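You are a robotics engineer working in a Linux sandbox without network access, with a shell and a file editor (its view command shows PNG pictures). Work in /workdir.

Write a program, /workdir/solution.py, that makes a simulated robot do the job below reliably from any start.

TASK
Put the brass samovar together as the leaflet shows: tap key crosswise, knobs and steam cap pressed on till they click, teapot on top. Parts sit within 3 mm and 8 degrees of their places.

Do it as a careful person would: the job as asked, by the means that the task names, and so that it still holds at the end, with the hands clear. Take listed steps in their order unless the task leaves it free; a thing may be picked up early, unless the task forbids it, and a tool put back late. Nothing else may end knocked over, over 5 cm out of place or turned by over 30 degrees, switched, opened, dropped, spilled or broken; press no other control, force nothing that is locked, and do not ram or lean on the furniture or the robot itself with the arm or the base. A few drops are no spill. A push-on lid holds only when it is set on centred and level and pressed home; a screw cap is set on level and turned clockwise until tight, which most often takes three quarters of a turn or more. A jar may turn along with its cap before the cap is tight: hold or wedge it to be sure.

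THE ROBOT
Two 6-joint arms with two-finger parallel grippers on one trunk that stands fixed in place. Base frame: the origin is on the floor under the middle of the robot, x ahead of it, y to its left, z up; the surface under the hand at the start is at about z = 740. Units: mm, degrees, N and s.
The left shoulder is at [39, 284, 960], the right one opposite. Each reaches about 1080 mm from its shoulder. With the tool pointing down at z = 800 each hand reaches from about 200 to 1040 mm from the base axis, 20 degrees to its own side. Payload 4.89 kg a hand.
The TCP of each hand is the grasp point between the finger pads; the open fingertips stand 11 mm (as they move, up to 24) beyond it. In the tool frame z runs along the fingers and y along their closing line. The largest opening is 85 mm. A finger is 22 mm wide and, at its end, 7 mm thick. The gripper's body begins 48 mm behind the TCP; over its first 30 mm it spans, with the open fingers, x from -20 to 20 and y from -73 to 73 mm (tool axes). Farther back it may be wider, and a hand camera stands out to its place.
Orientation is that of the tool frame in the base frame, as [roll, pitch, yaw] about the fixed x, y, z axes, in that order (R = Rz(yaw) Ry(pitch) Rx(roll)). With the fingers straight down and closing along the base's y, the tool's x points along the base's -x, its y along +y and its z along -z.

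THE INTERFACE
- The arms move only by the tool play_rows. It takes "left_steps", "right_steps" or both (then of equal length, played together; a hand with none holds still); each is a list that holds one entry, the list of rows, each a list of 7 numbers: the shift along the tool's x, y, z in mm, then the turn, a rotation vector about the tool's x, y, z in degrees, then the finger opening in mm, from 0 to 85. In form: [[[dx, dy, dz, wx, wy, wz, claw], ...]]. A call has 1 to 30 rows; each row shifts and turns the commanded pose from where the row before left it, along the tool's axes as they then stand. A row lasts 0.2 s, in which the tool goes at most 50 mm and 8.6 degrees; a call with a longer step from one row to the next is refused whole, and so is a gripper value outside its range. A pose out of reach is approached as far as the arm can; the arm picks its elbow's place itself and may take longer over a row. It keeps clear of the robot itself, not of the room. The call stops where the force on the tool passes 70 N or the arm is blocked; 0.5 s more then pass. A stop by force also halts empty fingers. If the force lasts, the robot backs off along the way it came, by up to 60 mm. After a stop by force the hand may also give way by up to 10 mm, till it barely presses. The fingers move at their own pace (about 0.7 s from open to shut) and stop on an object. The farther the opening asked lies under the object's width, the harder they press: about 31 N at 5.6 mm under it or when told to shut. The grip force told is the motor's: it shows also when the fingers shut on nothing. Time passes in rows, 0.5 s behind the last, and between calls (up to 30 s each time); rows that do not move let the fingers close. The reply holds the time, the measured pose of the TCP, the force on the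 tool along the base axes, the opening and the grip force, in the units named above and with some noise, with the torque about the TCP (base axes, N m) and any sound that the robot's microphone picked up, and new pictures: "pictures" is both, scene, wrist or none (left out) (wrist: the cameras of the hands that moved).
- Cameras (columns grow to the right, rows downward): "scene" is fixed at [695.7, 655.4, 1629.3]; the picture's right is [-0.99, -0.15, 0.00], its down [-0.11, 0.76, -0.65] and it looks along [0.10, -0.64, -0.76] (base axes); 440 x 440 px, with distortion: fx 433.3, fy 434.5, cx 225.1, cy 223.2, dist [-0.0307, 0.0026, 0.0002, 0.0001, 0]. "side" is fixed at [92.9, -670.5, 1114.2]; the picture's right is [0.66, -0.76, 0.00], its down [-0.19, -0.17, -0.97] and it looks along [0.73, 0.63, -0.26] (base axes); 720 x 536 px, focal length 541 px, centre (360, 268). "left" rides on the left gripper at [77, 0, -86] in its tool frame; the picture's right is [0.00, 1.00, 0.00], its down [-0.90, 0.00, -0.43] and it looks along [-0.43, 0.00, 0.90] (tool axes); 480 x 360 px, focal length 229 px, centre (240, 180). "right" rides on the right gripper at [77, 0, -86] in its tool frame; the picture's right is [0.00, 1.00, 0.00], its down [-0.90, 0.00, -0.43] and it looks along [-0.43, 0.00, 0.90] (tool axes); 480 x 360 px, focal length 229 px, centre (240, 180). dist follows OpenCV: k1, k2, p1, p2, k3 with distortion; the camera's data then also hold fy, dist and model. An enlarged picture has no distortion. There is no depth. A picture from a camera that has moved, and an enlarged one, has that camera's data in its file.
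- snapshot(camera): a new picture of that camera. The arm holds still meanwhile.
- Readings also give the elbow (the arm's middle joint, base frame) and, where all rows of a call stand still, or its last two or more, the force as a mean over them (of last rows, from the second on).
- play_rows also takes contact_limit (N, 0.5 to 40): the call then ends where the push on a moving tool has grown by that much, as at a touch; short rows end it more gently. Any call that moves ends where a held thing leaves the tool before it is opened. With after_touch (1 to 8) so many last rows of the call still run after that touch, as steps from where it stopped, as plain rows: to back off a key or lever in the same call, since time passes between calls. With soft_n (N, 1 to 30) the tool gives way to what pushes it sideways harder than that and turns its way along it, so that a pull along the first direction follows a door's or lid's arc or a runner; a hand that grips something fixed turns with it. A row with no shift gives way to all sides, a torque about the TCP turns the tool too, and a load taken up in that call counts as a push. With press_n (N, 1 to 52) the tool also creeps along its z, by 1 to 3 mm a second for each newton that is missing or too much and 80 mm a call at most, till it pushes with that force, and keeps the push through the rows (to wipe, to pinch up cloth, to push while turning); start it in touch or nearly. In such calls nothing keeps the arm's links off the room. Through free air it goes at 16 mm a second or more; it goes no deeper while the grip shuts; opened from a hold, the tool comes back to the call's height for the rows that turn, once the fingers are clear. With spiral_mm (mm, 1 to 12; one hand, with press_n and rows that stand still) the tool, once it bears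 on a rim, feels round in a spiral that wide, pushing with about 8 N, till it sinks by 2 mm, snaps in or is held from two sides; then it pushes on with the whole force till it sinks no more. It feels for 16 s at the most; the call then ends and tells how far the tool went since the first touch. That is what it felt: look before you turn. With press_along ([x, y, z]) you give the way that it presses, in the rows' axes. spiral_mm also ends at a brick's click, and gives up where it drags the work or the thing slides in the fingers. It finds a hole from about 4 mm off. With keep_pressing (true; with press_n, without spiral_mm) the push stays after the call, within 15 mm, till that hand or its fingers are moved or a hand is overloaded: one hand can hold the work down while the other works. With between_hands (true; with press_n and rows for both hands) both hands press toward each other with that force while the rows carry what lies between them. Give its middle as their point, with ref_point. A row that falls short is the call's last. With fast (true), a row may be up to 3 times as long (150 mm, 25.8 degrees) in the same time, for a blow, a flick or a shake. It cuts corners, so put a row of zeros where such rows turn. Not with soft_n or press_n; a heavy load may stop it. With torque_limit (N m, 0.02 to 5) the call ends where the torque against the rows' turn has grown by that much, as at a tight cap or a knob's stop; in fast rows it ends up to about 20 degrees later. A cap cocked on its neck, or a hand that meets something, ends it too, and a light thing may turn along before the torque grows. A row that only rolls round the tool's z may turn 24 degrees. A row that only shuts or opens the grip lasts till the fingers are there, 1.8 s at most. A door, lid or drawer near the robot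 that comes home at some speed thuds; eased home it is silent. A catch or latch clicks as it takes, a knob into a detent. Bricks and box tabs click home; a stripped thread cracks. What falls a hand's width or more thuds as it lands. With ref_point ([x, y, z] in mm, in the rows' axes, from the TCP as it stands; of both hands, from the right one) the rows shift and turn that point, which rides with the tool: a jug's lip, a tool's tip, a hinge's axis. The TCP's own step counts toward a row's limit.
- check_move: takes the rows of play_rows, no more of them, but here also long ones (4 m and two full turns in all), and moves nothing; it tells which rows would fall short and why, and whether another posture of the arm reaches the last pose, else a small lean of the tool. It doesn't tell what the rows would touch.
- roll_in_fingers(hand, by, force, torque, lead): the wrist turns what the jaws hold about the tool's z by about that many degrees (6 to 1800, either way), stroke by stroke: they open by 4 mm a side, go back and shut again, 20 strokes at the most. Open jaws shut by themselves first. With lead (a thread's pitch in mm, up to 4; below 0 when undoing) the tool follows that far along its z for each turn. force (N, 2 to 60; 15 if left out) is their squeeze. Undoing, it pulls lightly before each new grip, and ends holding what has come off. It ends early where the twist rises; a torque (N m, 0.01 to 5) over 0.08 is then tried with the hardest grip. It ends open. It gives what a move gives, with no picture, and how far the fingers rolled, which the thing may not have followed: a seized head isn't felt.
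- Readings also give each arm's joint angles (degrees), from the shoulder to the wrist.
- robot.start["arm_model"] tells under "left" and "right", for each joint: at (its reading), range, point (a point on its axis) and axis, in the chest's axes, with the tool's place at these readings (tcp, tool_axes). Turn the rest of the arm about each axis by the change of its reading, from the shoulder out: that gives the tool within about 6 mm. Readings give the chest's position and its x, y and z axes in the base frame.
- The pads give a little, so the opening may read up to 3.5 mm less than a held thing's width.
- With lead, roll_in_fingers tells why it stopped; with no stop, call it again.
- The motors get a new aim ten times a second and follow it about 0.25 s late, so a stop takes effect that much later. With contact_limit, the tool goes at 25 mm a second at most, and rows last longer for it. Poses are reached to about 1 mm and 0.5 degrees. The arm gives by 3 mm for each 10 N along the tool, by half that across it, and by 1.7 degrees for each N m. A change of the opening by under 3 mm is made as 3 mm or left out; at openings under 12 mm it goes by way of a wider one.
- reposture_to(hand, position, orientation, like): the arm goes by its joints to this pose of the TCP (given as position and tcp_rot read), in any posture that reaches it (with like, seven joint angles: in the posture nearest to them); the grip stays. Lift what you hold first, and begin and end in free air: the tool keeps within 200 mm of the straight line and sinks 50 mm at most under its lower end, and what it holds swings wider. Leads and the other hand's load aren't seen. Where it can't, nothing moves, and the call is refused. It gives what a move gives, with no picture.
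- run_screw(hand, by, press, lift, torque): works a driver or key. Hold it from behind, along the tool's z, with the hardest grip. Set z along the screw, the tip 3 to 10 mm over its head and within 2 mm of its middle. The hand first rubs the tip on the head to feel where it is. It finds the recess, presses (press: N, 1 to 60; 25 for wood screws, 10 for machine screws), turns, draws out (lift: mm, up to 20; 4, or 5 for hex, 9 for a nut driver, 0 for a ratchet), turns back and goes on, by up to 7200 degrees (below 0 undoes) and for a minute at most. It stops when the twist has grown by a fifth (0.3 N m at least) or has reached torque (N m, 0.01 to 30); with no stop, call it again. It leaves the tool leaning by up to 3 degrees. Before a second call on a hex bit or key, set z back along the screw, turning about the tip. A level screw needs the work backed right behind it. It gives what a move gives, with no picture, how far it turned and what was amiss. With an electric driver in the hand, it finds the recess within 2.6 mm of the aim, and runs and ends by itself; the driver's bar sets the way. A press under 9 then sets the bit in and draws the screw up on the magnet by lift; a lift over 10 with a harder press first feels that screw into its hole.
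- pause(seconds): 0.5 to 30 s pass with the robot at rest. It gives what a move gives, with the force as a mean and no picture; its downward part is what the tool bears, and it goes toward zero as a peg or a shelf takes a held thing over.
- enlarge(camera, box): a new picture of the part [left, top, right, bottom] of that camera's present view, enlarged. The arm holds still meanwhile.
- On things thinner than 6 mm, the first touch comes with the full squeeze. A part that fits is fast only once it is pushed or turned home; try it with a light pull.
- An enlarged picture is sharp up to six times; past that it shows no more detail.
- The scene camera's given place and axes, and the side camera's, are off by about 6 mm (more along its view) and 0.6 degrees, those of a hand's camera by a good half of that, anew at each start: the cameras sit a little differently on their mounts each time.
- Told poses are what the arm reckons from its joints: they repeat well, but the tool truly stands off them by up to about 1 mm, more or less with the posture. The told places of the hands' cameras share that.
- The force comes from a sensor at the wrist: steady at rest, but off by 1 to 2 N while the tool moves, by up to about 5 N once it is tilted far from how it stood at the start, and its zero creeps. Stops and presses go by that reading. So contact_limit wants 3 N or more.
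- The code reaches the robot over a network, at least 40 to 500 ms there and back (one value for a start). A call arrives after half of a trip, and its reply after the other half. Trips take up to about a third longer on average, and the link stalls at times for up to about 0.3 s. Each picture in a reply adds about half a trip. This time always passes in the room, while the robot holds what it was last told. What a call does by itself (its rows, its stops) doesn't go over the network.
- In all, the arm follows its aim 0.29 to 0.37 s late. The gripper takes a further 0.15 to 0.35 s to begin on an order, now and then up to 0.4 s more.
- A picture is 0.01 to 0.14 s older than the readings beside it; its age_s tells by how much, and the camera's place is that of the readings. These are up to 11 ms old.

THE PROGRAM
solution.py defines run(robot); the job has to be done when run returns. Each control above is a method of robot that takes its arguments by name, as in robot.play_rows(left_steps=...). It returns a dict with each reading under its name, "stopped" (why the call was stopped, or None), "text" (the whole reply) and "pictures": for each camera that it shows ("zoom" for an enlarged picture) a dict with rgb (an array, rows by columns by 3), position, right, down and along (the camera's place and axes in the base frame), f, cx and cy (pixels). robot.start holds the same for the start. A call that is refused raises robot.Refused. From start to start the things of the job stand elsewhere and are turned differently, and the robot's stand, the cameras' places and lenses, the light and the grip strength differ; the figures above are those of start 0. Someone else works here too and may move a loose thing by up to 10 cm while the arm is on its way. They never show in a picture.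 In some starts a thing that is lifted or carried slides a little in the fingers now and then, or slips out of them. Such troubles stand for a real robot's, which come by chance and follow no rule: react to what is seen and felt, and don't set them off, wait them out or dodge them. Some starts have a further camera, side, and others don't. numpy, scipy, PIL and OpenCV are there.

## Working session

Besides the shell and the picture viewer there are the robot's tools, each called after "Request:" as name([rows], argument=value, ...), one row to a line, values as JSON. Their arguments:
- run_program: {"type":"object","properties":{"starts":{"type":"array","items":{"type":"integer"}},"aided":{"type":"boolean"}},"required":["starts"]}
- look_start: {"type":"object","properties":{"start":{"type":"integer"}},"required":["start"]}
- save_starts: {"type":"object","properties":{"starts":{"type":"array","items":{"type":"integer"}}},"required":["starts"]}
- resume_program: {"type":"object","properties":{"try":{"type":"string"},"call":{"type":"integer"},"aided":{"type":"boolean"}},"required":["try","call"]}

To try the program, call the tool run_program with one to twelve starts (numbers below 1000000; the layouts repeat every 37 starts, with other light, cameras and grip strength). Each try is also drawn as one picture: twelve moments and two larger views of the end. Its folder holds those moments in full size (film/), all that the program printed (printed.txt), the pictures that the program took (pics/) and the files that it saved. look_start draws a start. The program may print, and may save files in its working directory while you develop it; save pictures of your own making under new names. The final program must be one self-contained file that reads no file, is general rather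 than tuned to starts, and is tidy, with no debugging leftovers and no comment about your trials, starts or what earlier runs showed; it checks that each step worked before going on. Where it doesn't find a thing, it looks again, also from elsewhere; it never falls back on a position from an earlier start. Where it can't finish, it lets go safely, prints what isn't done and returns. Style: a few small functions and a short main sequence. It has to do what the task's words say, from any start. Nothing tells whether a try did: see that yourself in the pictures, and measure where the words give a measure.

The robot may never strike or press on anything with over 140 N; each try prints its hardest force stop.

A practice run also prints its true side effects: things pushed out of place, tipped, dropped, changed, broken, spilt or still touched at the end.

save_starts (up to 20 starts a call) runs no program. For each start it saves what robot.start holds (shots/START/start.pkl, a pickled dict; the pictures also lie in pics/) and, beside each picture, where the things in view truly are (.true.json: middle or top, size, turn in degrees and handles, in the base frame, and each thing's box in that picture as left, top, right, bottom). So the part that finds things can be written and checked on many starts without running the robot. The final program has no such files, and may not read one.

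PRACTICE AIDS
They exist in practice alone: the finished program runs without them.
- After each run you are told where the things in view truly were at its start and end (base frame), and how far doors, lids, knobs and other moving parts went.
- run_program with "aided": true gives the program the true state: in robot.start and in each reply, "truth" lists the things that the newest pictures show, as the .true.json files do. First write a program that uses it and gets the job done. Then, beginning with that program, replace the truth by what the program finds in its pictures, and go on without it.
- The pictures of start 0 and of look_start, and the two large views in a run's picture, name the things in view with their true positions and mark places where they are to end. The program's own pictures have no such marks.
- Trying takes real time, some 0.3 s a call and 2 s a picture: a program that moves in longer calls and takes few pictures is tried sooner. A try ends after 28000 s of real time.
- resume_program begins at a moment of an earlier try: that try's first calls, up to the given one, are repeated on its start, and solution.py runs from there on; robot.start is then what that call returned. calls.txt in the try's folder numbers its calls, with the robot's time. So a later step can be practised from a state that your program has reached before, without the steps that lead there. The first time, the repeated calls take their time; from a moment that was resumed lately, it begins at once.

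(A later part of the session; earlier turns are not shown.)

```bash
cd /workdir/dev && cat p4_arm.py p5_plan.py
```

```text
# ---------------------------------------------------------------- arms

HOVER = 55
DOWN = np.diag([-1.0, 1, -1, 1])
SIGN = {"left": 1, "right": -1}


def aimed(azimuth, tilt, roll=0.0):
    """The tool pointing down, then tilted toward azimuth; with tilt > 0 its camera is underneath."""
    return turn(azimuth * Z) @ turn(-tilt * Y) @ turn(roll * Z) @ DOWN


def posture(side, poses):
    """For an array of tool poses: the joints, the degrees to spare, and balls that cover the arm."""
    mirror = np.diag([1.0, SIGN[side], 1, 1])
    poses = mirror @ poses @ mirror
    shoulder = np.array([60, 420, 960])
    wrist = poses[..., :3, 3] - 242 * poses[..., :3, 2] - shoulder
    span = np.maximum(norm(wrist[..., :2], axis=-1), 135)
    pan = np.arctan2(wrist[..., 1], wrist[..., 0]) + np.arcsin(134 / span)
    ahead, aside = ring(1, 0, pan), ring(1, 0, pan + np.pi / 2)
    pitch = np.arctan2(-np.sum(ahead * poses[..., :3, 2], -1), -poses[..., 2, 2])
    sideways = [np.sum(aside * poses[..., :3, k], -1) for k in range(3)]
    out, up = np.sqrt(span ** 2 - 134 ** 2) - 100 * np.cos(pitch), wrist[..., 2] + 100 * np.sin(pitch)
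    elbow = np.arccos(np.clip((out ** 2 + up ** 2 - 425 ** 2 - 392 ** 2) / (2 * 425 * 392), -1, 1))
    lift = np.arctan2(out, up) - np.arctan2(392 * np.sin(elbow), 425 + 392 * np.cos(elbow))
    joints = np.degrees(np.stack([-pan, lift, elbow, lift + elbow - pitch, np.arccos(-sideways[2].clip(-1, 1)),
                                  np.arctan2(-sideways[0], sideways[1])], -1))
    spare = np.minimum(joints - (-70, -60, 6, -40, 15, -173), (80, 105, 150, 260, 163, 173) - joints).min(-1)
    at_elbow = 425 * (ahead * np.sin(lift)[..., None] + Z * np.cos(lift)[..., None])
    at_wrist = ahead * out[..., None] + Z * up[..., None]
    balls = [at_elbow + share * (at_wrist - at_elbow) for share in np.linspace(0, 1, 6)]
    balls += [at_wrist - 65 * aside, at_wrist - 134 * aside, wrist]
    return joints, spare, (np.stack(balls, -2) + shoulder) * (1, SIGN[side], 1)


def sweep(start, end, rise=0.0, pull=(0, 0, 0), wind=0, pace=35):
    """Poses from start to end along an arch, one for each row, with a gentle start and stop."""
    delta = end @ inv(start)
    quaternion = Rotation.from_matrix(delta[:3, :3]).as_quat(canonical=True)
    twist = np.degrees(2 * np.arctan2(quaternion[2], quaternion[3])) + wind
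    lean = turn_of(turn(-twist * Z) @ delta)
    a, b = start[:3, 3], end[:3, 3]
    bulge = rise * Z + pull
    t = np.linspace(0, 1, 50)[:, None]
    curve = a + (b - a) * (3 - 2 * t) * t ** 2 + bulge * 4 * t * (1 - t)
    effort = np.maximum(norm(np.diff(curve, axis=0), axis=1) / pace,
                        np.hypot(twist, norm(lean)) * 1.1 * np.diff(((3 - 2 * t) * t ** 2)[:, 0]) / 7.5)
    effort = np.append(0, np.cumsum(effort + 1e-9))
    speeds = np.ones(int(effort[-1] + 1.8))
    speeds[[0, -1]] = 0.6
    poses = []
    for t in np.interp(np.cumsum(speeds) / speeds.sum() * effort[-1], effort, t[:, 0]):
        s = (3 - 2 * t) * t ** 2
        poses.append(turn(s * twist * Z) @ turn(s * lean) @ start)
        poses[-1][:3, 3] = a + (b - a) * s + bulge * 4 * t * (1 - t)
    return np.array(poses)


class Arm:
    """One arm: what it reads, where it is told to be, and its camera."""

    def __init__(self, robot, side):
        self.robot, self.side, self.snapped = robot, side, False
        self.read(robot.start)
        self.aim, self.opening = self.pose, 85.0
        told = np.eye(4)
        told[:3] = np.transpose([robot.start["pictures"][side][key] for key in ("right", "down", "along", "position")])
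        self.mount = inv(self.pose) @ told
        self.lens = {key: robot.start["pictures"][side][key] for key in ("f", "cx", "cy")}
        self.green = table_colour(robot.start["pictures"][side]["rgb"])
        self.home = shift(480, SIGN[side] * 450, 1120) @ DOWN

    def read(self, reply):
        reading = {key[len(self.side) + 1:]: value for key, value in reply.items() if key.startswith(self.side)}
        self.pose = shift(*reading["position"])
        self.pose[:3, :3] = Rotation.from_euler("xyz", reading["tcp_rot"], degrees=True).as_matrix()
        self.force = np.array(reading.get("mean force", reading["ft_force"]))
        self.gap, self.text = reading["finger_gap"], reply["text"]
        self.snapped |= any(sound in reply["text"] for sound in ("snap", "click"))

    def play(self, poses, **options):
        """Go through the poses, one row each. Returns why the arm stopped early, or None."""
        for first in range(0, len(poses), 30):
            rows = []
            for pose in poses[first:first + 30]:
                step, self.aim = inv(self.aim) @ pose, pose
                rows.append([*step[:3, 3].tolist(), *turn_of(step).tolist(), float(self.opening)])
            reply = self.robot.play_rows(**{self.side + "_steps": [rows]}, **options)
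            self.read(reply)
            if reply["stopped"]:
                self.aim = self.pose
                return reply["stopped"]
        return None

    def follow(self, path):
        """Go along a path through free air and come to rest at its end."""
        stopped = self.play([*path, path[-1], path[-1]])
        error = inv(self.aim) @ self.pose
        if norm(error[:3, 3]) > 2 or norm(turn_of(error)) > 1.2:
            self.aim = self.pose
        if stopped:
            raise Trouble(f"the {self.side} arm {stopped}")

    def straight(self, pose, pace=25):
        self.follow(sweep(self.aim, pose, pace=pace))

    def lower(self, pose, slow):
        """Go down to the pose, slowly over the last stretch. Returns whether a touch ended it."""
        pose = pose @ inv(self.pose) @ self.aim
        near = shift(z=min(slow, self.aim[2, 3] - pose[2, 3])) @ pose
        return self.play([*sweep(self.aim, near, pace=5), *sweep(near, pose, pace=1.6), pose, pose], contact_limit=4) is not None

    def feel_down(self, rest, floor):
        """Push lightly down to the floor height, giving way sideways. rest is the force read in free air."""
        self.play([self.aim] * 3)
        for _ in range(30):
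            push = self.force - rest
            if push[2] > 9 or self.pose[2, 3] < floor:
                break
            self.play([shift(*0.12 * push[:2], -1.5) @ self.aim] * 4)
        self.ease(rest)

    def press(self, rest, floor):
        """Push straight down, harder and harder, until something snaps home or the hand sinks to the floor height."""
        start = self.pose
        for _ in range(25):
            if self.snapped or (self.force - rest)[2] > 50 or self.pose[2, 3] < floor:
                break
            self.play([shift(*0.6 * (start - self.pose)[:2, 3], -2.2) @ self.aim] * 3)
        self.ease(rest)

    def ease(self, rest):
        """Take back most of a push."""
        if (self.force - rest)[2] > 3:
            self.play([shift(z=-0.8 * (self.aim - self.pose)[2, 3]) @ self.aim] * 3)

    def grip(self, opening):
        self.opening = opening
        self.play([self.aim] * 3)

    def let_go(self, opening):
        self.grip(opening)
        self.straight(shift(z=HOVER) @ self.aim)

    def snapshot(self):
        return View(self.robot.snapshot(camera=self.side)["pictures"][self.side], self.pose, self.mount, self.gap)

    def zoom(self, points, margin):
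        """An enlarged picture that shows the points with a margin (mm) round them."""
        local = apply(inv(self.pose @ self.mount), points)
        centre = np.array([self.lens["cx"], self.lens["cy"]])
        pixels = centre + self.lens["f"] * local[:, :2] / np.maximum(local[:, 2:], 30)
        need = np.ptp(pixels, axis=0) / 2 + self.lens["f"] * margin / max(local[:, 2].mean(), 30)
        half = centre * np.clip((need / centre).max(), 1 / 6, 1)
        middle = np.clip((pixels.min(0) + pixels.max(0)) / 2, half, 2 * centre - half)
        box = np.rint([*middle - half, *middle + half]).astype(int).tolist()
        return View(self.robot.enlarge(camera=self.side, box=box)["pictures"]["zoom"], self.pose, self.mount, self.gap)

    def calibrate(self):
        """Find how the camera truly sits on the hand, from a picture of the finger pads."""
        self.grip(50)
        faces = pad_faces(self.gap)
        view = self.zoom(apply(self.pose, skin(faces, 99)), 6)
        view.hand = [], self.pose
        pose, support = fit([view], faces, self.pose, np.array([3, 3, 3, 0.35, 0.35, 0.35]), view.camera)
        if support < 0.55:
            raise Trouble(f"the {self.side} camera does not show the finger pads clearly")
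        self.mount = inv(pose) @ view.camera


# ---------------------------------------------------------------- the room, grasps and paths

REGRASP = 4


class Room:
    """What is known of the table: the parts, how far its top goes and where the leaflet leans."""

    def __init__(self):
        self.parts = samovar()
        self.leaflet = np.array([[1500.0, 0, TABLE]])
        self.spots = np.zeros((0, 3))

    def known(self, but=None):
        return [part for part in self.parts if part.pose is not None and part is not but]

    def missing(self):
        return [part for part in self.parts if part.pose is None]

    def sort_knobs(self):
        """The knobs are alike: let the one that lies farther left be the left one."""
        left, right = (part for part in self.known() + self.missing() if "knob" in part.name)
        if right.pose is not None and left.pose[1, 3] < right.pose[1, 3]:
            left.pose, right.pose = right.pose, left.pose

    def cloud(self, but=None, fine=False):
        return np.vstack([self.leaflet, *(apply(part.pose, part.skin if fine else part.coarse) for part in self.known(but))])

    def chart(self, survey):
        """Map the table from the survey's masks. What covers its far side is taken as a leaning board."""
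        grid = np.stack(np.meshgrid(np.arange(480, 1300, 5), np.arange(-800, 801, 5), TABLE), -1)[:, :, 0]
        bare, covered, under = np.zeros((3, *grid.shape[:2]), bool)
        for masks in survey:
            pixels, explained = masks.view.project(grid), masks.explained(self.known())
            for chart, mask in (bare, ~masks.filled), (covered, masks.filled & ~explained), (under, explained):
                chart |= masks.view.contains(pixels) & (sample(np.float32(mask & ~masks.hand), pixels / 2) > 0.9)
        board = covered & ~bare & (grid[..., 0] > 880) & (bare.sum(1, keepdims=True) > 40)
        board = cv2.morphologyEx(board.astype(np.uint8), cv2.MORPH_OPEN, square(9))
        for contour in cv2.findContours(board, cv2.RETR_EXTERNAL, cv2.CHAIN_APPROX_SIMPLE)[0]:
            cv2.fillConvexPoly(board, cv2.convexHull(contour), 1)
        heights = 11.0 * np.cumsum(board, 1)
        self.leaflet = np.vstack([self.leaflet, (grid + heights[..., None] * Z)[(board > 0) & (heights < 290)]])
        top = cv2.morphologyEx(np.uint8(bare | under), cv2.MORPH_CLOSE, square(5))
        self.spots = grid[::4, ::4][cv2.distanceTransform(top, cv2.DIST_L2, 3)[::4, ::4] > 14]

    def free_spots(self, part):
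        """Places where the part can be put down: its own, and some in easy reach."""
        radius = norm(part.box.half[:2]) if len(part.tilts) == 1 else norm(part.box.half)
        room = cKDTree(self.cloud(part)[:, :2]).query(self.spots[:, :2])[0] - radius
        room = np.minimum(room, norm(self.spots[:, :2] - self.parts[0].pose[:2, 3], axis=1) - 140 - radius)
        wishes = [part.middle(part.pose)[:2], *((x, y) for x in (700, 790) for y in (-280, -100, 100, 280))]
        costs = [norm(self.spots[:, :2] - wish, axis=1) - 2 * np.minimum(room, 80) + 1e4 * (room < 12) for wish in wishes]
        return [self.spots[k] for k in dict.fromkeys(map(np.argmin, costs)) if room[k] > 12]


class Shape:
    """Boxes that ride on the tool."""

    def __init__(self, boxes):
        corners = skin(boxes, 999)
        self.corners = corners[ConvexHull(corners).vertices]
        self.frames = np.float32(inv([box.frame for box in boxes])[:, :3])
        self.halves = np.float32([box.half for box in boxes])[..., None]

    def distance(self, tool, cloud, enough):
        """The least distance from the cloud to the boxes, up to enough."""
        local = inv(tool)[:3, :3] @ cloud.T + inv(tool)[:3, 3:]
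        low, high = self.corners.min(0)[:, None] - enough, self.corners.max(0)[:, None] + enough
        near = np.float32(local[:, np.all((local > low) & (local < high), axis=0)])
        over = np.maximum(np.abs(self.frames[..., :3] @ near + self.frames[..., 3:]) - self.halves, 0)
        return np.sqrt(np.sum(over ** 2, 1).min(initial=enough ** 2))

    def clearance(self, tool, cloud, enough):
        """The least distance from the cloud, up to enough, on the way down to the tool's pose."""
        height, least = 0, enough
        while height < HOVER + 4 and least > 2:
            distance = self.distance(shift(z=height) @ tool, cloud, enough + 12)
            least = min(least, distance)
            height += distance - least + 4
        return least

    def headroom(self, tools, balls):
        """For an array of tool poses: how far the boxes and the arm's balls stay above the table."""
        boxes = (tools[..., 2, :3] @ self.corners.T).min(-1) + tools[..., 2, 3]
        return np.minimum(boxes, (balls[..., 2] - 65 + np.maximum(460 - balls[..., 0], 0) * 3).min(-1)) - TABLE


def loaded(part, held, gap):
    """The hand's shape with a part in it."""
    return Shape([*gripper(gap), Block(-part.box.half, part.box.half, held @ part.box.frame)])


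def route(side, start, target, shape, cloud):
    """A path from start to target that the arm can follow without touching anything, or None."""
    def room(tool):
        balls = posture(side, tool)[2]
        return min(shape.distance(tool, cloud, 30), cdist(balls, cloud[::5]).min() - 65, shape.headroom(tool, balls))

    ends = [(tool[:3, 3], room(tool) - 2) for tool in (start, target)]
    back = np.array([60, SIGN[side] * 420, 0]) - (ends[0][0] + ends[1][0]) * (0.5, 0.5, 0)
    for margin, rise, pull, wind in itertools.product((25, 10), (0, 40, 90, 150, 230), (0, 60, 140, 240), (0, 360, -360)):
        path = sweep(start, target, rise, pull * back / norm(back), wind)
        joints, spare, _ = posture(side, np.array([start, *path]))
        if spare[1:].min() > min(spare[0] - 1, 0) and np.abs(np.diff(joints, axis=0)).max() < 30 and all(
                room(tool) > min(margin, *(end + norm(tool[:3, 3] - at) / 8 for at, end in ends)) for tool in path):
            return path
    return None


class Grasps:
    """The tool's poses, in the part's frame, in which it can hold the part.

    The first index tells the way of holding; the second runs over the part's equal turns."""
    TOUCHES = (12, 0), (8, 0), (5, 0), (3.5, 0), (6, 5), (6, -5), (3.5, 3.5), (3.5, -3.5), (3.5, 7), (3.5, -7)

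    def __init__(self, part):
        self.part = part
        self.shapes = [Shape(gripper(hold.width + 4)[:8] + gripper(opening_for(hold.width))) for hold in part.holds]
        ways, costs, self.holds = [], [], []
        for index, (low, high, width, turns, leans, frame) in enumerate(part.holds):
            heights, tip = {(low + high) / 2, max(high - 2.5, low)}, finger_tip(width)
            aims = [shift(z=z) @ aimed(yaw, lean) for z in heights for lean in leans for yaw in turns]
            tools = np.array([aim @ shift(x, 0, depth - tip) for aim in aims for depth, x in self.TOUCHES])
            line = inv(tools) @ np.linspace((0, 0, low, 1), (0, 0, high, 1), 12).T
            inside = np.minimum(11 - np.abs(line[:, 0]), tip - line[:, 2])
            ways.append(frame @ tools)
            costs.append(10 / inside.max(1) + 1 / (inside > 1).mean(1) - 1 + 2 * index)
            self.holds += [index] * len(tools)
        self.costs = np.concatenate(costs)
        self.tools = np.array([turn(360 / part.mates * k * Z) for k in range(part.mates)]) @ np.vstack(ways)[:, None]

    @cache
    def fits(self, way):
        return self.shapes[self.holds[way]].distance(self.tools[way, 0], self.part.skin, 2) > 1.6


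def opening_for(width):
    return min(max(width + 14, 24), 85)


class Access:
    """The cost, for each hand, of each grasp of a part at one pose. Collisions are checked on demand."""

    def __init__(self, grasps, pose, cloud, margin=9):
        self.grasps, self.pose, self.cloud, self.margin, self.checked = grasps, pose, cloud, margin, set()
        upward = pose[2, :3] @ grasps.tools[..., :3, :3]
        ways, mates = np.nonzero((np.abs(upward[..., 1]) < 0.4) & (upward[..., 2] < 0.1))
        tools = pose @ grasps.tools[ways, mates]
        self.costs = np.full((2, *upward.shape[:2]), np.inf, np.float32)
        for costs, side in zip(self.costs, SIGN):
            _, spare, balls = posture(side, tools)
            spare = np.minimum(spare, posture(side, shift(z=HOVER + 5) @ tools)[1])
            height = np.choose(np.take(grasps.holds, ways), [shape.headroom(tools, balls) for shape in grasps.shapes])
            strain = 20 / (np.maximum(spare, 0) + 3) + 3 / np.maximum(height, 1)
            strain += 15 * np.abs(tools[:, 2, 1]) + 4 * (1 + tools[:, 2, 2])
            costs[ways, mates] = np.where((spare > 2) & (height > 1.5), strain, np.inf)

    @cached_property
    def near(self):
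        return self.cloud[norm(self.cloud - self.grasps.part.middle(self.pose), axis=1) < 330]

    def tool(self, hand, way):
        """The tool's pose for the cheapest turn of this grasp, or None if its check has made it dearer."""
        mate = self.costs[hand, way].argmin()
        tool, extra = self.pose @ self.grasps.tools[way, mate], np.zeros(2)
        if (way, mate) not in self.checked:
            self.checked.add((way, mate))
            room = self.grasps.shapes[self.grasps.holds[way]].clearance(tool, self.near, self.margin)
            extra[:] = [0.6 * (self.margin - room) if room > 2.4 and cdist(posture(side, tool)[2], self.cloud[::25]).min() > 75
                        else np.inf for side in SIGN]
            self.costs[:, way, mate] += extra
        return tool if extra[hand] < 0.2 else None


Move = namedtuple("Move", "cost hand way pick put end")


def shared_grasp(start, end):
    """The cheapest move with one grasp that suits both poses."""
    while np.isfinite((costs := start.grasps.costs + start.costs.min(-1) + end.costs.min(-1)).min()):
        hand, way = np.unravel_index(costs.argmin(), costs.shape)
        if not start.grasps.fits(way):
            start.grasps.costs[way] = np.inf
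        elif (put := end.tool(hand, way)) is not None and (pick := start.tool(hand, way)) is not None:
            return Move(costs.min(), hand, way, pick, put, end)
    return Move(np.inf, *[None] * 5)


def cheapest_chain(stops, ends, legs):
    """The cheapest series of stops from the first to one of the ends, as far as is known, and its cost."""
    costs = np.array([stop.costs.min(-1) + (stop.grasps.costs + REGRASP) / 2 for stop in stops]).reshape(len(stops), -1)
    done = np.array([stop in ends for stop in stops])
    to_go, chains = np.where(done, 0, np.inf), [[stop] for stop in stops]
    for _ in range(legs):
        arrive = costs + to_go[:, None]
        total = costs + arrive.min(0)
        following = arrive.argmin(0)[total.argmin(1)]
        chains = [[stop] + ([] if end else chains[k]) for stop, end, k in zip(stops, done, following)]
        to_go = np.where(done, 0, total.min(1))
    return chains[0], to_go[0]


def first_move(stops, ends, legs, cloud):
    """The first move of the cheapest chain that can be carried out, or None."""
    part, holds, up = stops[0].grasps.part, stops[0].grasps.holds, shift(z=HOVER)
    while np.isfinite((found := cheapest_chain(stops, ends, legs))[1]):
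        moves = [shared_grasp(*pair) for pair in itertools.pairwise(found[0])]
        if sum(move.cost + REGRASP for move in moves) < found[1] + 0.5:
            _, hand, way, pick, put, end = moves[0]
            shape = loaded(part, inv(put) @ end.pose, part.holds[holds[way]].width)
            if route(list(SIGN)[hand], up @ pick, up @ put, shape, cloud) is not None:
                return moves[0]
            alike = np.sum((inv(put) @ end.pose @ end.grasps.tools)[..., [0, 1, 2], [0, 1, 2]], -1) > 2.9
            end.costs[hand][alike] = np.inf
    return None


def plan(room, part, seat):
    """The part's next move toward the seat; without a seat, to anywhere clear of the samovar.

    Returns the hand, the grasp, its width, and the part's pose after the move."""
    grasps, cloud = Grasps(part), room.cloud(part, fine=True)
    start = Access(grasps, part.pose, cloud)
    ends = [] if seat is None else [Access(grasps, seat, cloud, 3.5)]
    move = ends and first_move([start, *ends], ends, 1, room.cloud(part))
    if not move or move.cost > 12:
        rests = [Access(grasps, shift(*spot[:2]) @ part.resting(tilt, yaw), cloud) for spot in room.free_spots(part)
                 for tilt in part.tilts for yaw in range(0, 360 if tilt else 360 // part.mates, 30)]
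        move = first_move([start, *ends, *rests], ends or rests, 3, room.cloud(part))
    if not move:
        raise Trouble(f"no hand can bring the {part.name} to its place")
    grasp = inv(move.end.pose) @ move.put
    part.pose = move.pick @ inv(grasp)
    return list(SIGN)[move.hand], grasp, part.holds[grasps.holds[move.way]].width, move.end.pose


def hemmed_in(room, part, urn):
    """Whether the part will be hard to get at once the urn is in its place."""
    if norm((part.middle(part.pose) - urn.place[:3, 3])[:2]) > 260:
        return False
    crowded = Access(Grasps(part), part.pose, np.vstack([room.cloud(part, fine=True), apply(urn.place, urn.skin)]))
    free = Access(crowded.grasps, part.pose, room.cloud(part, fine=True))
    return shared_grasp(crowded, crowded).cost > shared_grasp(free, free).cost + 2.5


def fingertip_pose(room, part):
    """The hand and the pose in which its shut fingertips rest on the part's top."""
    top, shape, cloud = apply(part.pose, 2 * part.box.half[2] * Z), Shape(gripper(0)), room.cloud(part, fine=True)
    for tilt, azimuth, roll, side in itertools.product((0, 10, 20, 30), range(0, 360, 30), (0, 180, 90, 270), SIGN):
        tool = shift(*top) @ aimed(azimuth, tilt, roll) @ shift(z=-finger_tip(0))
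        if posture(side, np.array([tool, shift(z=HOVER) @ tool]))[1].min() > 12 and shape.clearance(tool, cloud, 6) > 4:
            return side, tool
    raise Trouble(f"no fingertip can get at the {part.name}")
```

```bash
cd /workdir/dev && cat p6_job.py dbg.py
```

```text
# ---------------------------------------------------------------- the job

UP = shift(z=HOVER)
LOOKOUTS = [(720, 340, 1090, 0), (720, 90, 1090, 0), (800, 220, 1060, -50), (640, 450, 1030, 0), (780, 120, 1060, 60)]

# How far a pose may be off, along and about x, y and z.
ON_TABLE = np.array([2.5, 2.5, 0.7, 0, 0, 3])
IN_SEAT = np.array([1, 1, 0.5, 0, 0, 1])
ASKEW = np.array([1, 1, 1, 1, 1, 1])
IN_HAND = np.array([1, 0.5, 1, 0.7, 2, 0.7])


class Fitter:
    """Both arms and what they know of the room."""

    def __init__(self, robot):
        self.room = Room()
        self.arms = {side: Arm(robot, side) for side in SIGN}

    def go(self, arm, target, shape=None):
        """Move the arm through free air, by way of its home if there is no direct path."""
        shape = shape or Shape(gripper(arm.gap) + gripper(arm.opening))
        for stops in [arm.aim, target], [arm.aim, arm.home, target]:
            paths = [route(arm.side, *pair, shape, self.room.cloud()) for pair in itertools.pairwise(stops)]
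            if all(path is not None for path in paths):
                return arm.follow(np.vstack(paths))
        raise Trouble(f"the {arm.side} arm finds no free path")

    def travel(self, arm, target, shape=None):
        """Send the other arm home, then move this one."""
        for other in self.arms.values():
            if other is not arm and norm(other.aim - other.home) > 5:
                self.go(other, other.home)
        self.go(arm, target, shape)

    def scan(self, arm):
        """Take a picture and look closely at whatever in it could be a missing part."""
        masks, tried = Masks(arm.snapshot(), arm.green), []
        while self.room.missing() and len(tried) < 14 and (blob := masks.blob(self.room.known(), tried)):
            tried.append(blob)
            close = Masks(arm.zoom([blob[0]], 1.3 * blob[1] + 25), arm.green)
            if found := identify(close, blob[0], self.room.missing(), self.room.known()):
                found[0].pose = found[1]
        return masks

    def lookouts(self, stations):
        """Scan from each station with each arm."""
        for side, (x, y, z, yaw) in itertools.product(SIGN, stations):
            self.arms[side].opening = 85
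            self.travel(self.arms[side], shift(x, SIGN[side] * y, z) @ aimed(SIGN[side] * yaw, 0))
            yield self.scan(self.arms[side])

    def search(self, *parts):
        """Look from more and more places until these parts are found."""
        scans = itertools.chain(self.lookouts(LOOKOUTS[:2]), self.lookouts(LOOKOUTS[2:]))
        while lost := [part.name for part in parts if part.pose is None]:
            if next(scans, None) is None:
                raise Trouble(f"the {lost[0]} is nowhere to be seen")

    def prepare(self):
        """Calibrate both cameras, find all parts and map the table."""
        for arm in self.arms.values():
            self.go(arm, arm.home)
            arm.calibrate()
        survey = list(self.lookouts(LOOKOUTS[:2]))
        with suppress(Trouble):
            self.search(*self.room.parts)
        self.room.chart(survey)
        self.room.sort_knobs()

    def measure(self, arm, part, pose, spread, frame=None, others=()):
        """Fit the part near the pose in an enlarged picture, with a narrow and a wide search."""
        view = arm.zoom(apply(pose, part.coarse), 8)
        others = [*bodies(self.room.known(part)), *others]
        frame = shift(*part.middle(pose)) if frame is None else frame
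        (near, support), (far, better) = (fit([view], part.solids, pose, spread * k, frame, others)
                                          for k in (1, np.where(spread < 1, 1, 3)))
        if max(support, better) < 0.45:
            raise Trouble(f"the {part.name} is not where it should be")
        return far if better > support + 0.06 else near

    def pick(self, arm, part, grasp, width):
        """Go to the part, look at it again and shut the fingers on it. Returns its pose in the hand."""
        arm.opening = opening_for(width)
        self.travel(arm, UP @ part.pose @ grasp)
        planned, part.pose = part.pose, None
        part.pose = self.measure(arm, part, planned, ON_TABLE if planned[2, 3] < TABLE + 25 else ASKEW)
        tool = part.pose @ grasp
        if (np.abs(tool - planned @ grasp)[:3] > (0.1, 0.1, 0.1, 12)).any() \
                or Shape(gripper(arm.gap)).clearance(tool, self.room.cloud(part, fine=True), 3) < 2:
            raise Trouble(f"the {part.name} has moved")
        arm.straight(UP @ tool)
        touched = arm.lower(tool, 4)
        held, part.pose = inv(arm.pose) @ part.pose, None
        if not touched:
            arm.grip(0)
        if touched or abs(arm.gap - width) > 3.5:
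            arm.let_go(opening_for(width))
            raise Trouble(f"the fingers missed the {part.name}")
        return held

    def aim_part(self, arm, part, held, goal):
        """Measure the part in the hand, and its seat if it is bound there. Returns both poses."""
        carried = self.measure(arm, part, arm.pose @ held, IN_HAND, arm.pose @ shift(z=finger_tip(arm.gap) - 8))
        if goal is None:
            base = part.base
            seen = base.pose
            with suppress(OutOfSight):
                seen = self.measure(arm, base, seen, IN_SEAT, others=[(part.solids, carried)])
            base.pose = shift(z=base.pose[2, 3] - seen[2, 3]) @ seen
            goal = seen @ part.seat
        return inv(arm.pose) @ carried, goal

    def put(self, arm, part, held, goal):
        """Set the held part down at the goal on the table, or without a goal in its seat."""
        entry, clicks = (part.entry, part.clicks) if goal is None else (0, False)
        above = shift(z=entry + 18)
        arm.straight(UP @ arm.aim)
        self.travel(arm, above @ (part.place if goal is None else goal) @ inv(held), loaded(part, held, arm.gap))
        for _ in range(4):
            held, target = self.aim_part(arm, part, held, goal)
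            tool = target @ inv(held)
            arm.straight(shift(z=entry + 7) @ tool)
            rest, level, arm.snapped = arm.force, tool[2, 3] + 1.3 * clicks, False
            arm.lower(shift(z=-8) @ tool, 99)
            if arm.pose[2, 3] > level + 1.5:
                arm.feel_down(rest, level + 0.5)
            if arm.pose[2, 3] < level + 2.5 and arm.gap > 2:
                break
            arm.straight(above @ tool)
        else:
            raise Trouble(f"the {part.name} does not go down into its place")
        if clicks:
            arm.press(rest, level - 4)
        part.pose, part.mounted = target, clicks and arm.snapped
        arm.let_go(opening_for(arm.gap))

    def put_back(self, arm, part, held, origin):
        """After a failed move: if the part is still in the hand, set it down where it was taken from."""
        arm.grip(0)
        if arm.gap > 2:
            with suppress(Trouble):
                self.go(arm, UP @ origin, loaded(part, held, arm.gap))
            arm.lower(shift(z=TABLE - arm.aim[2, 3]) @ arm.aim, 0)
        arm.let_go(opening_for(arm.gap))

    def press_home(self, part):
        """Press on the part's top with shut fingertips until it clicks."""
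        side, tool = fingertip_pose(self.room, part)
        arm = self.arms[side]
        arm.opening = 0
        self.travel(arm, UP @ tool)
        arm.straight(shift(z=10) @ tool)
        rest, arm.snapped = arm.force, False
        arm.lower(shift(z=-4) @ tool, 99)
        arm.press(rest, tool[2, 3] - 4)
        part.mounted = arm.snapped
        arm.straight(UP @ tool)

    def check(self, arm, part):
        """Look whether the part that has just been let go sits in its place, and see to its click."""
        seen = self.measure(arm, part, part.pose, ASKEW)
        error = inv(part.pose) @ seen
        if norm(error[:3, 3]) > 2.5 + part.clicks or norm(turn_of(error)) > 5:
            part.pose = seen
            raise Trouble(f"the {part.name} does not sit right")
        part.pose = shift(z=part.place[2, 3] - seen[2, 3]) @ seen @ turn(swing(Z, seen[2, :3]))
        if part.clicks:
            self.press_home(part)
        else:
            part.mounted = True

    def move(self, part, seat):
        """Plan and make one move of the part: into the seat or on the way to it, or without a seat aside."""
        side, grasp, width, goal = plan(self.room, part, seat)
        arm = self.arms[side]
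        try:
            held = self.pick(arm, part, grasp, width)
            origin = arm.aim
            try:
                self.put(arm, part, held, None if goal is seat else goal)
            except Trouble:
                self.put_back(arm, part, held, origin)
                raise
            if goal is seat and not part.mounted:
                self.check(arm, part)
        finally:
            if part.pose is None:
                self.scan(arm)

    def set_aside(self, part, urn):
        """Move the part to a free spot if the urn, once in its place, would be in the way of taking it."""
        for _ in range(3):
            with suppress(Trouble):
                self.search(part)
                if hemmed_in(self.room, part, urn):
                    self.move(part, None)
                return

    def mount(self, part):
        """Move the part, looking and planning anew after any trouble, until it sits in its place."""
        why = "it keeps ending up elsewhere"
        for _ in range(10):
            self.search(part, part.base)
            try:
                self.move(part, part.place)
            except Trouble as trouble:
                why = trouble
            if part.mounted:
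                return
        raise Trouble(f"gave up on the {part.name}: {why}")

    def withdraw(self):
        for arm in self.arms.values():
            with suppress(Trouble):
                self.go(arm, arm.home)


def run(robot):
    fitter = Fitter(robot)
    _, _, grate, urn, *later = fitter.room.parts
    try:
        fitter.prepare()
        fitter.mount(grate)
        for part in later:
            fitter.set_aside(part, urn)
        for part in urn, *later:
            fitter.mount(part)
    except (Trouble, robot.Refused) as trouble:
        undone = ", ".join(part.name for part in (grate, urn, *later) if not part.mounted)
        print(f"Stopped, because {trouble}. Not in place: {undone}.")
    fitter.withdraw()


# ======== development only
import pickle, traceback, time as _time
np.set_printoptions(precision=1, suppress=True, linewidth=200)
LOG = []; STATE = dict(t=0, n=0)
def say(*a): print('%5.0f #%d' % (STATE['t'], STATE['n']), *a, file=open('dbg.txt', 'a'))
def overlay(view, solids, pose, others, label):
    im = view.rgb.copy()
    try:
        P = Probes(view, solids, pose, others); o, w = P.match(np.zeros(len(P.pixels)), 1.5)
        for p, k in zip(P.pixels, w): cv2.circle(im, tuple(np.rint(p * 8).astype(int)), 6, (0, 255, 255) if k > .3 else (255, 0, 255), -1, cv2.LINE_AA, 3)
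    except Exception: pass
    cv2.putText(im, label, (4, 18), 0, .6, (255, 255, 0), 2)
    cv2.imwrite('f%03d.jpg' % STATE['n'], im[..., ::-1])
def pack(view): return dict(rgb=view.rgb, f=view.f, c=view.centre, tool=view.tool, camera=view.camera, gap=STATE.get('gap'))
_fit = fit
def fit(views, solids, pose, spread, frame=None, others=()):
    r = _fit(views, solids, pose, spread, frame, others); STATE.setdefault('fits', []).append((views[0], solids, others, r)); return r
_measure = Fitter.measure
def measure(self, arm, part, pose, spread, frame=None, others=(), **k):
    STATE['fits'] = []; found = None; STATE['gap'] = arm.gap
    try:
        found = _measure(self, arm, part, pose, spread, frame, others, **k); return found
    finally:
        F = shift(*part.middle(pose)) if frame is None else frame
        kind = 'hand ' if frame is not None else 'table' if spread is ON_TABLE else 'seat ' if spread is IN_SEAT else 'put  '
        if STATE['fits']:
            view, solids, oth, r = STATE['fits'][0]; got = r[0] if found is None else found
            d = inv(F) @ got @ inv(pose) @ F
            say('  look', kind, part.name, 'sup', ' '.join('%.2f' % f[3][1] for f in STATE['fits']), 'd', d[:3, 3], turn_of(d), 'at', got[:3, 3], 'FAILED' * (found is None))
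            overlay(view, solids, got, oth, '%d %s %s' % (STATE['n'], kind, part.name))
            LOG.append(dict(kind=kind, n=STATE['n'], name=part.name, view=pack(view), pose=pose, spread=spread, frame=frame, got=got, others=[(p.name, p.pose) for p in self.room.known(part)], extra=[p for _, p in others]))
        else: say('  look', kind, part.name, 'out of sight')
Fitter.measure = measure
_identify = identify
def identify(masks, point, missing, known):
    STATE['fits'] = []; r = _identify(masks, point, missing, known)
    say('  blob', point[:2], r and (r[0].name, str(r[0].middle(r[1])), 'tilt %.0f yaw %.0f' % (angle_between(r[1][:3, 2], Z), np.degrees(np.arctan2(r[1][1, 0], r[1][0, 0])))), ' '.join('%.2f' % f[3][1] for f in STATE['fits']))
    overlay(masks.view, r[0].solids if r else [Block((0,0,0),(1,1,1))], r[1] if r else np.eye(4), bodies(known), '%d %s' % (STATE['n'], r and r[0].name))
    LOG.append(dict(kind='blob', n=STATE['n'], view=pack(masks.view), point=point, missing=[p.name for p in missing], others=[(p.name, p.pose) for p in known], got=r and (r[0].name, r[1])))
    return r
def _desc(side, T):
    z = T[:3, 2]; q, sp, _ = posture(side, T)
    return 'az%.0f tilt%.0f q6 %.0f sp%.0f' % (np.degrees(np.arctan2(z[1], z[0])), angle_between(z, -Z), q[5], sp)
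_plan = plan
def plan(room, part, seat):
    t = _time.time(); r = _plan(room, part, seat)
    say('PLAN', part.name, r[0], 'w', r[2], 'SEAT' if r[3] is seat else ('rest', r[3][:3, 3], round(r[3][2, 2])), _desc(r[0], part.pose @ r[1]), '->', _desc(r[0], r[3] @ r[1]), '%.1fs' % (_time.time() - t))
    return r
_play = Arm.play
def play(self, poses, **o):
    r = _play(self, poses, **o)
    odd = [l for l in self.text.split('\n') if not l.startswith(('left', 'right', 'chest', 't:', 'stopped'))]
    short = r and ('touch' if 'as was asked' in r else 'STOP ' + r)
    if r or o or odd or STATE.get('pressing'): say('    ' + (STATE.get('pressing') or ('lower' if o else 'move')), 'z %.1f' % self.pose[2, 3], 'to go', (poses[-1] - self.pose)[:3, 3], 'F', self.force, 'gap', self.gap, short or '', odd or '')
    return r
Arm.play = play
def _wrap(name):
    inner = getattr(Arm, name)
    def outer(*a, **k):
        STATE['pressing'] = name
        try: return inner(*a, **k)
        finally: STATE['pressing'] = False
    setattr(Arm, name, outer)
_wrap('press'); _wrap('feel_down')
def _loud(name):
    inner = getattr(Fitter, name)
    def outer(*a, **k):
        if name != 'move': say('DO', name)
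        try: return inner(*a, **k)
        except Trouble as e: say('TROUBLE in', name, ':', e); raise
    setattr(Fitter, name, outer)
for _n in 'move', 'put_back', 'press_home': _loud(_n)
_blob = Masks.blob
_scan = Fitter.scan
def scan(self, arm):
    known = [(p.name, p.pose) for p in self.room.known()]; say('SCAN', arm.side, arm.pose[:3, 3], 'missing', len(self.room.missing())); n = STATE['n']; STATE['gap'] = arm.gap
    m = _scan(self, arm); LOG.append(dict(kind='scan', n=n, view=pack(m.view), green=arm.green, others=known)); return m
Fitter.scan = scan
_chart = Room.chart
def chart(self, survey):
    _chart(self, survey); LOG.append(dict(kind='chart', n=STATE['n'], leaflet=self.leaflet, spots=self.spots, others=[(p.name, p.pose) for p in self.known()]))
Room.chart = chart
class Spy:
    def __init__(self, robot): self.robot = robot; self.start = robot.start; self.Refused = robot.Refused
    def __getattr__(self, name):
        def call(**k):
            r = getattr(self.robot, name)(**k); STATE['n'] += 1; STATE['t'] = r.get('t', STATE['t']); return r
        return call
_run = run
def run(robot):
    try: _run(Spy(robot))
    except Exception: say(traceback.format_exc()); print(traceback.format_exc()[-300:])
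    say('END'); pickle.dump(LOG, open('log.pkl', 'wb'))
```

```bash
cd /workdir/dev && cat x1.py lib.py show.sh ev.sh mont.py c1.py c2.py; ls ../runs; ./ev.sh ../runs/013_start3 | head -80; cat show.sh
```

```text
np.set_printoptions(precision=1, suppress=True, linewidth=200)
def run(robot):
    f = open('dbg.txt', 'w')
    arm = Arm.__new__(Arm); arm.robot, arm.side, arm.clicked = robot, 'right', False
    arm.read(robot.pause(seconds=0.5)); arm.aim, arm.opening = arm.pose, 0.0
    rest = arm.force
    def odd(): return [l for l in arm.text.split('\n') if not l.startswith(('left', 'right_', 'right joints', 'chest', 't:'))]
    arm.play([shift(z=-5) @ arm.aim] * 4)
    for _ in range(32):
        push = arm.force - rest
        if push[2] > 19: break
        arm.play([shift(*0.12 * push[:2], -0.8) @ arm.aim] * 4)
        print(arm.pose[:3, 3], arm.force - rest, odd(), file=f)
    arm.play([shift(z=8) @ arm.aim] * 4); print(arm.pose[:3, 3], arm.force - rest, odd(), file=f)
    for _ in range(10):
        arm.play([shift(z=1.2) @ arm.aim] * 4)
        print(arm.pose[:3, 3], arm.force - rest, odd(), file=f)
    f.close()
import sys,pickle,time,json,glob; sys.path.insert(0,'/workdir/dev')
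from mont import mont
for f in ('p1_geom.py','p1_parts.py','p2_fit.py','p3_find.py','p4_arm.py','p5_plan.py'): exec(compile(open('/workdir/dev/'+f).read(),f,'exec'))
np.set_printoptions(precision=2,suppress=True,linewidth=170)
NAMES={'fire grate':'grate','samovar urn':'urn','tap key':'tap key','samovar lid':'lid','samovar crown':'crown','small teapot':'teapot','small teapot lid':'teapot lid','lid knob':'knob','steam cap':'steam cap','key block':'key block','samovar stand':'stand'}
def truth_pose(t,part):
    n=NAMES[t['name']]; c=t['centre']
    if t['tilt']<45:
        yaw=-90 if n=='stand' else t['yaw']+180*(n=='teapot')
        return shift(c[0],c[1],t['foot_top_z'][0])@turn(yaw*Z)@shift(0,29*(n=='urn'))
    return shift(*c[:2])@part.resting(part.tilts[1],t['yaw']+90+180*(n=='knob'))
def things(s):
    T={}
    for f in glob.glob(f'/workdir/shots/{s}/pics/*.true.json'):
        for t in json.load(open(f))['things']:
            if t['name'] in NAMES: T[t['name']+str(t['centre'])]=t
    return list(T.values())
def draw(view,solids,pose,others=(),s=1,im=None):
    im=cv2.resize(view.rgb,None,fx=s,fy=s,interpolation=cv2.INTER_CUBIC) if im is None else im
    try: P=Probes(view,solids,pose,others)
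    except Trouble: return im
    o,w=P.match(np.zeros(len(P.pixels)),1.5)
    for p,k in zip(P.pixels,w):
        cv2.circle(im,tuple(np.rint(((p+.5)*s-.5)*8).astype(int)),6,(0,255,255) if k>.3 else (255,0,255),-1,cv2.LINE_AA,3)
    return im
#!/bin/sh
grep -v ' blob \|  press \|  feel_down ' /workdir/runs/$1/dbg.txt | cut -c1-170
#!/bin/sh
for r in "$@"; do echo "== $r"; grep -E 'PLAN|TROUBLE|STOP|heard|FAILED|DO |SCAN|Error|out of sight' /workdir/runs/$r/dbg.txt | sed 's/; the commanded.*//; s/array(//; s/ q6 *[-0-9]*//g' | cut -c1-150; done
import sys, cv2, numpy as np
def mont(ims,out,cols=3,w=None,labels=None):
    ims=[np.ascontiguousarray(i) for i in ims]
    if w: ims=[cv2.resize(i,(w,int(i.shape[0]*w/i.shape[1])),interpolation=cv2.INTER_AREA if w<i.shape[1] else cv2.INTER_CUBIC) for i in ims]
    H=max(i.shape[0] for i in ims); W=max(i.shape[1] for i in ims)
    M=np.zeros((H*((len(ims)+cols-1)//cols),W*min(cols,len(ims)),3),np.uint8)
    for k,i in enumerate(ims):
        y,x=H*(k//cols),W*(k%cols); M[y:y+i.shape[0],x:x+i.shape[1]]=i
        if labels: cv2.putText(M,str(labels[k]),(x+3,y+14),0,0.45,(255,255,0),1)
    cv2.imwrite(out,M[:,:,::-1])
if __name__=='__main__':
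    fs=sys.argv[3:]
    mont([cv2.imread(f)[:,:,::-1] for f in fs],'/tmp/m.png',int(sys.argv[1]),int(sys.argv[2]) or None,[f.split('/')[-1] for f in fs])
from lib import *
L=pickle.load(open('/workdir/runs/010_start0/log.pkl','rb'))
P={p.name:p for p in samovar()}
for e in L:
    if e['kind']=='blob': continue
    g=e['got']; yaw=np.degrees(np.arctan2(g[1,0],g[0,0]))
    out=f"{e['n']} {e['kind']} {e['name']} yaw {yaw:.1f}"
    if e['kind']=='table':
        sh=Shape(gripper(e['view']['gap'])); best=(99,)
        for n,pose in e['others']:
            c=apply(pose,P[n].skin)
            for z in range(0,60,5):
                best=min(best,(sh.distance(shift(z=-z)@e['view']['tool'],c,40),n,z))
        out+=f"  clearance {best}"
    print(out)
from lib import *
L=pickle.load(open('/workdir/runs/013_start1/log.pkl','rb'))
P={p.name:p for p in samovar()}
e=[e for e in L if e['n']==198][0]
T=shift(z=770-e['view']['tool'][2,3])@e['view']['tool']; print(T)
G=gripper(30.8)
for n,pose in e['others']:
    c=apply(inv(T),apply(pose,P[n].skin))
    d=[b.distance(apply(inv(b.frame),c)) for b in G]; k=np.argmin([x.min() for x in d]); print(n,pose[:3,3],k,d[k].min().round(1),c[d[k].argmin()])
print([ (apply(T@b.frame,b.skin(999))[:,2].min()-740).round(1) for b in G]); print(posture('left',T))
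001_start0
003_start0
004_start0
005_start0
006_start14
006_start19
006_start4
006_start9
007_start0
008_start0
009_start0
010_start0
011_start0
012_start0
013_start1
013_start2
013_start3
013_start4
== ../runs/013_start3
   13 #7 SCAN left [ 719.6  340.3 1089.7] missing 12
   28 #23 SCAN left [ 720.2   90.3 1090.2] missing 5
   39 #32 SCAN right [ 719.6 -340.  1089.8] missing 0
   42 #34 SCAN right [ 719.8  -90.1 1090.2] missing 0
   42 #35 PLAN grate left w 12 SEAT az-122 tilt0 sp50 -> az121 tilt0 sp49 0.1s
   76 #50 PLAN tap key left w 35 ('rest', [740.1, 279.9, 740. ]), 1) az-109 tilt10 sp61 -> az60 tilt10 sp59 0.6s
  105 #62 PLAN urn left w 44.8 SEAT az107 tilt0 sp50 -> az39 tilt0 sp41 0.2s
  138 #76 PLAN tap key left w 35 SEAT az180 tilt0 sp61 -> az-174 tilt0 sp64 0.1s
  167 #90 PLAN lid right w 56.8 ('rest', [ 720., -460.,  740.]), 1) az54 tilt10 sp46 -> az-70 tilt10 sp51 22.2s
  218 #103 PLAN lid right w 56.8 SEAT az100 tilt20 sp48 -> az40 tilt20 sp41 0.4s
  255 #118 PLAN left knob left w 21.8 SEAT az-132 tilt30 sp47 -> az-51 tilt60 sp30 0.4s
  292 #134     press z 944.1 to go [-0.2 -0.7 -7.2] F [ 1.5 -1.8 11.7] gap 21.6  ['heard: snap']
  297 #137 PLAN right knob right w 21.8 SEAT az19 tilt40 sp41 -> az69 tilt50 sp35 0.2s
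  331 #152     press z 948.1 to go [ 0.   0.2 -5. ] F [-2.  -2.4  7.1] gap 21.6  ['heard: snap']
  336 #155 PLAN steam cap right w 16.9 ('rest', [659.8, -80. , 740. ]), 1) az113 tilt60 sp25 -> az-30 tilt30 sp48 5.7s
  366 #167 PLAN steam cap left w 16.9 SEAT az-110 tilt10 sp53 -> az-21 tilt10 sp42 0.2s
  406 #189 DO press_home
  437 #210 PLAN steam cap left w 16.9 SEAT az-11 tilt10 sp42 -> az-21 tilt10 sp42 5.9s
  478 #233 DO press_home
  508 #254 PLAN steam cap left w 16.9 SEAT az-11 tilt10 sp42 -> az-21 tilt10 sp43 5.1s
  544 #275 DO press_home
  574 #296 PLAN steam cap left w 16.9 SEAT az-10 tilt10 sp42 -> az-20 tilt10 sp42 5.0s
  610 #317 DO press_home
  640 #338 PLAN steam cap left w 16.9 SEAT az-11 tilt10 sp43 -> az-21 tilt10 sp43 5.3s
  676 #359 DO press_home
  706 #380 PLAN steam cap left w 16.9 SEAT az10 tilt10 sp40 -> az-20 tilt10 sp43 5.8s
  744 #401 DO press_home
  766 #416     press z 963.7 to go [ -1.9   0.8 -24.1] F [ 1.2 -0.3 39. ] gap 0.0  ['heard: snap']
  769 #418 PLAN crown left w 74 SEAT az-50 tilt20 sp31 -> az-20 tilt20 sp65 0.1s
  798 #432 PLAN teapot right w 77 SEAT az-123 tilt20 sp24 -> az70 tilt20 sp28 0.1s
  819 #440 SCAN right [ 897.4 -346.   831.8] missing 1
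  819 #442 TROUBLE in move : the fingers missed the teapot
  819 #442 PLAN teapot right w 77 SEAT az-124 tilt20 sp24 -> az70 tilt20 sp28 0.1s
  833 #449 SCAN right [ 898.1 -346.8  833.1] missing 1
  833 #451 TROUBLE in move : the fingers missed the teapot
  833 #451 PLAN teapot right w 77 SEAT az-124 tilt20 sp24 -> az70 tilt20 sp28 0.1s
  846 #458 SCAN right [ 897.3 -346.6  833. ] missing 1
  846 #460 TROUBLE in move : the fingers missed the teapot
  846 #460 PLAN teapot right w 77 SEAT az-124 tilt20 sp24 -> az70 tilt20 sp28 0.1s
  860 #467 SCAN right [ 897.3 -346.4  833.8] missing 1
  860 #469 TROUBLE in move : the fingers missed the teapot
  860 #469 PLAN teapot right w 77 SEAT az-124 tilt20 sp24 -> az70 tilt20 sp28 0.1s
  874 #476 SCAN right [ 897.5 -345.9  833.4] missing 1
  874 #478 TROUBLE in move : the fingers missed the teapot
  874 #478 PLAN teapot right w 77 SEAT az-124 tilt20 sp24 -> az70 tilt20 sp28 0.1s
  892 #487   look seat  crown out of sight
  910 #498 TROUBLE in move : the teapot does not sit right
  910 #498 PLAN teapot left w 77 SEAT az51 tilt7 sp40 -> az50 tilt10 sp41 0.1s
  950 #518 PLAN teapot lid left w 16 SEAT az-10 tilt10 sp58 -> az-21 tilt10 sp44 0.2s
#!/bin/sh
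grep -v ' blob \|  press \|  feel_down ' /workdir/runs/$1/dbg.txt | cut -c1-170
```

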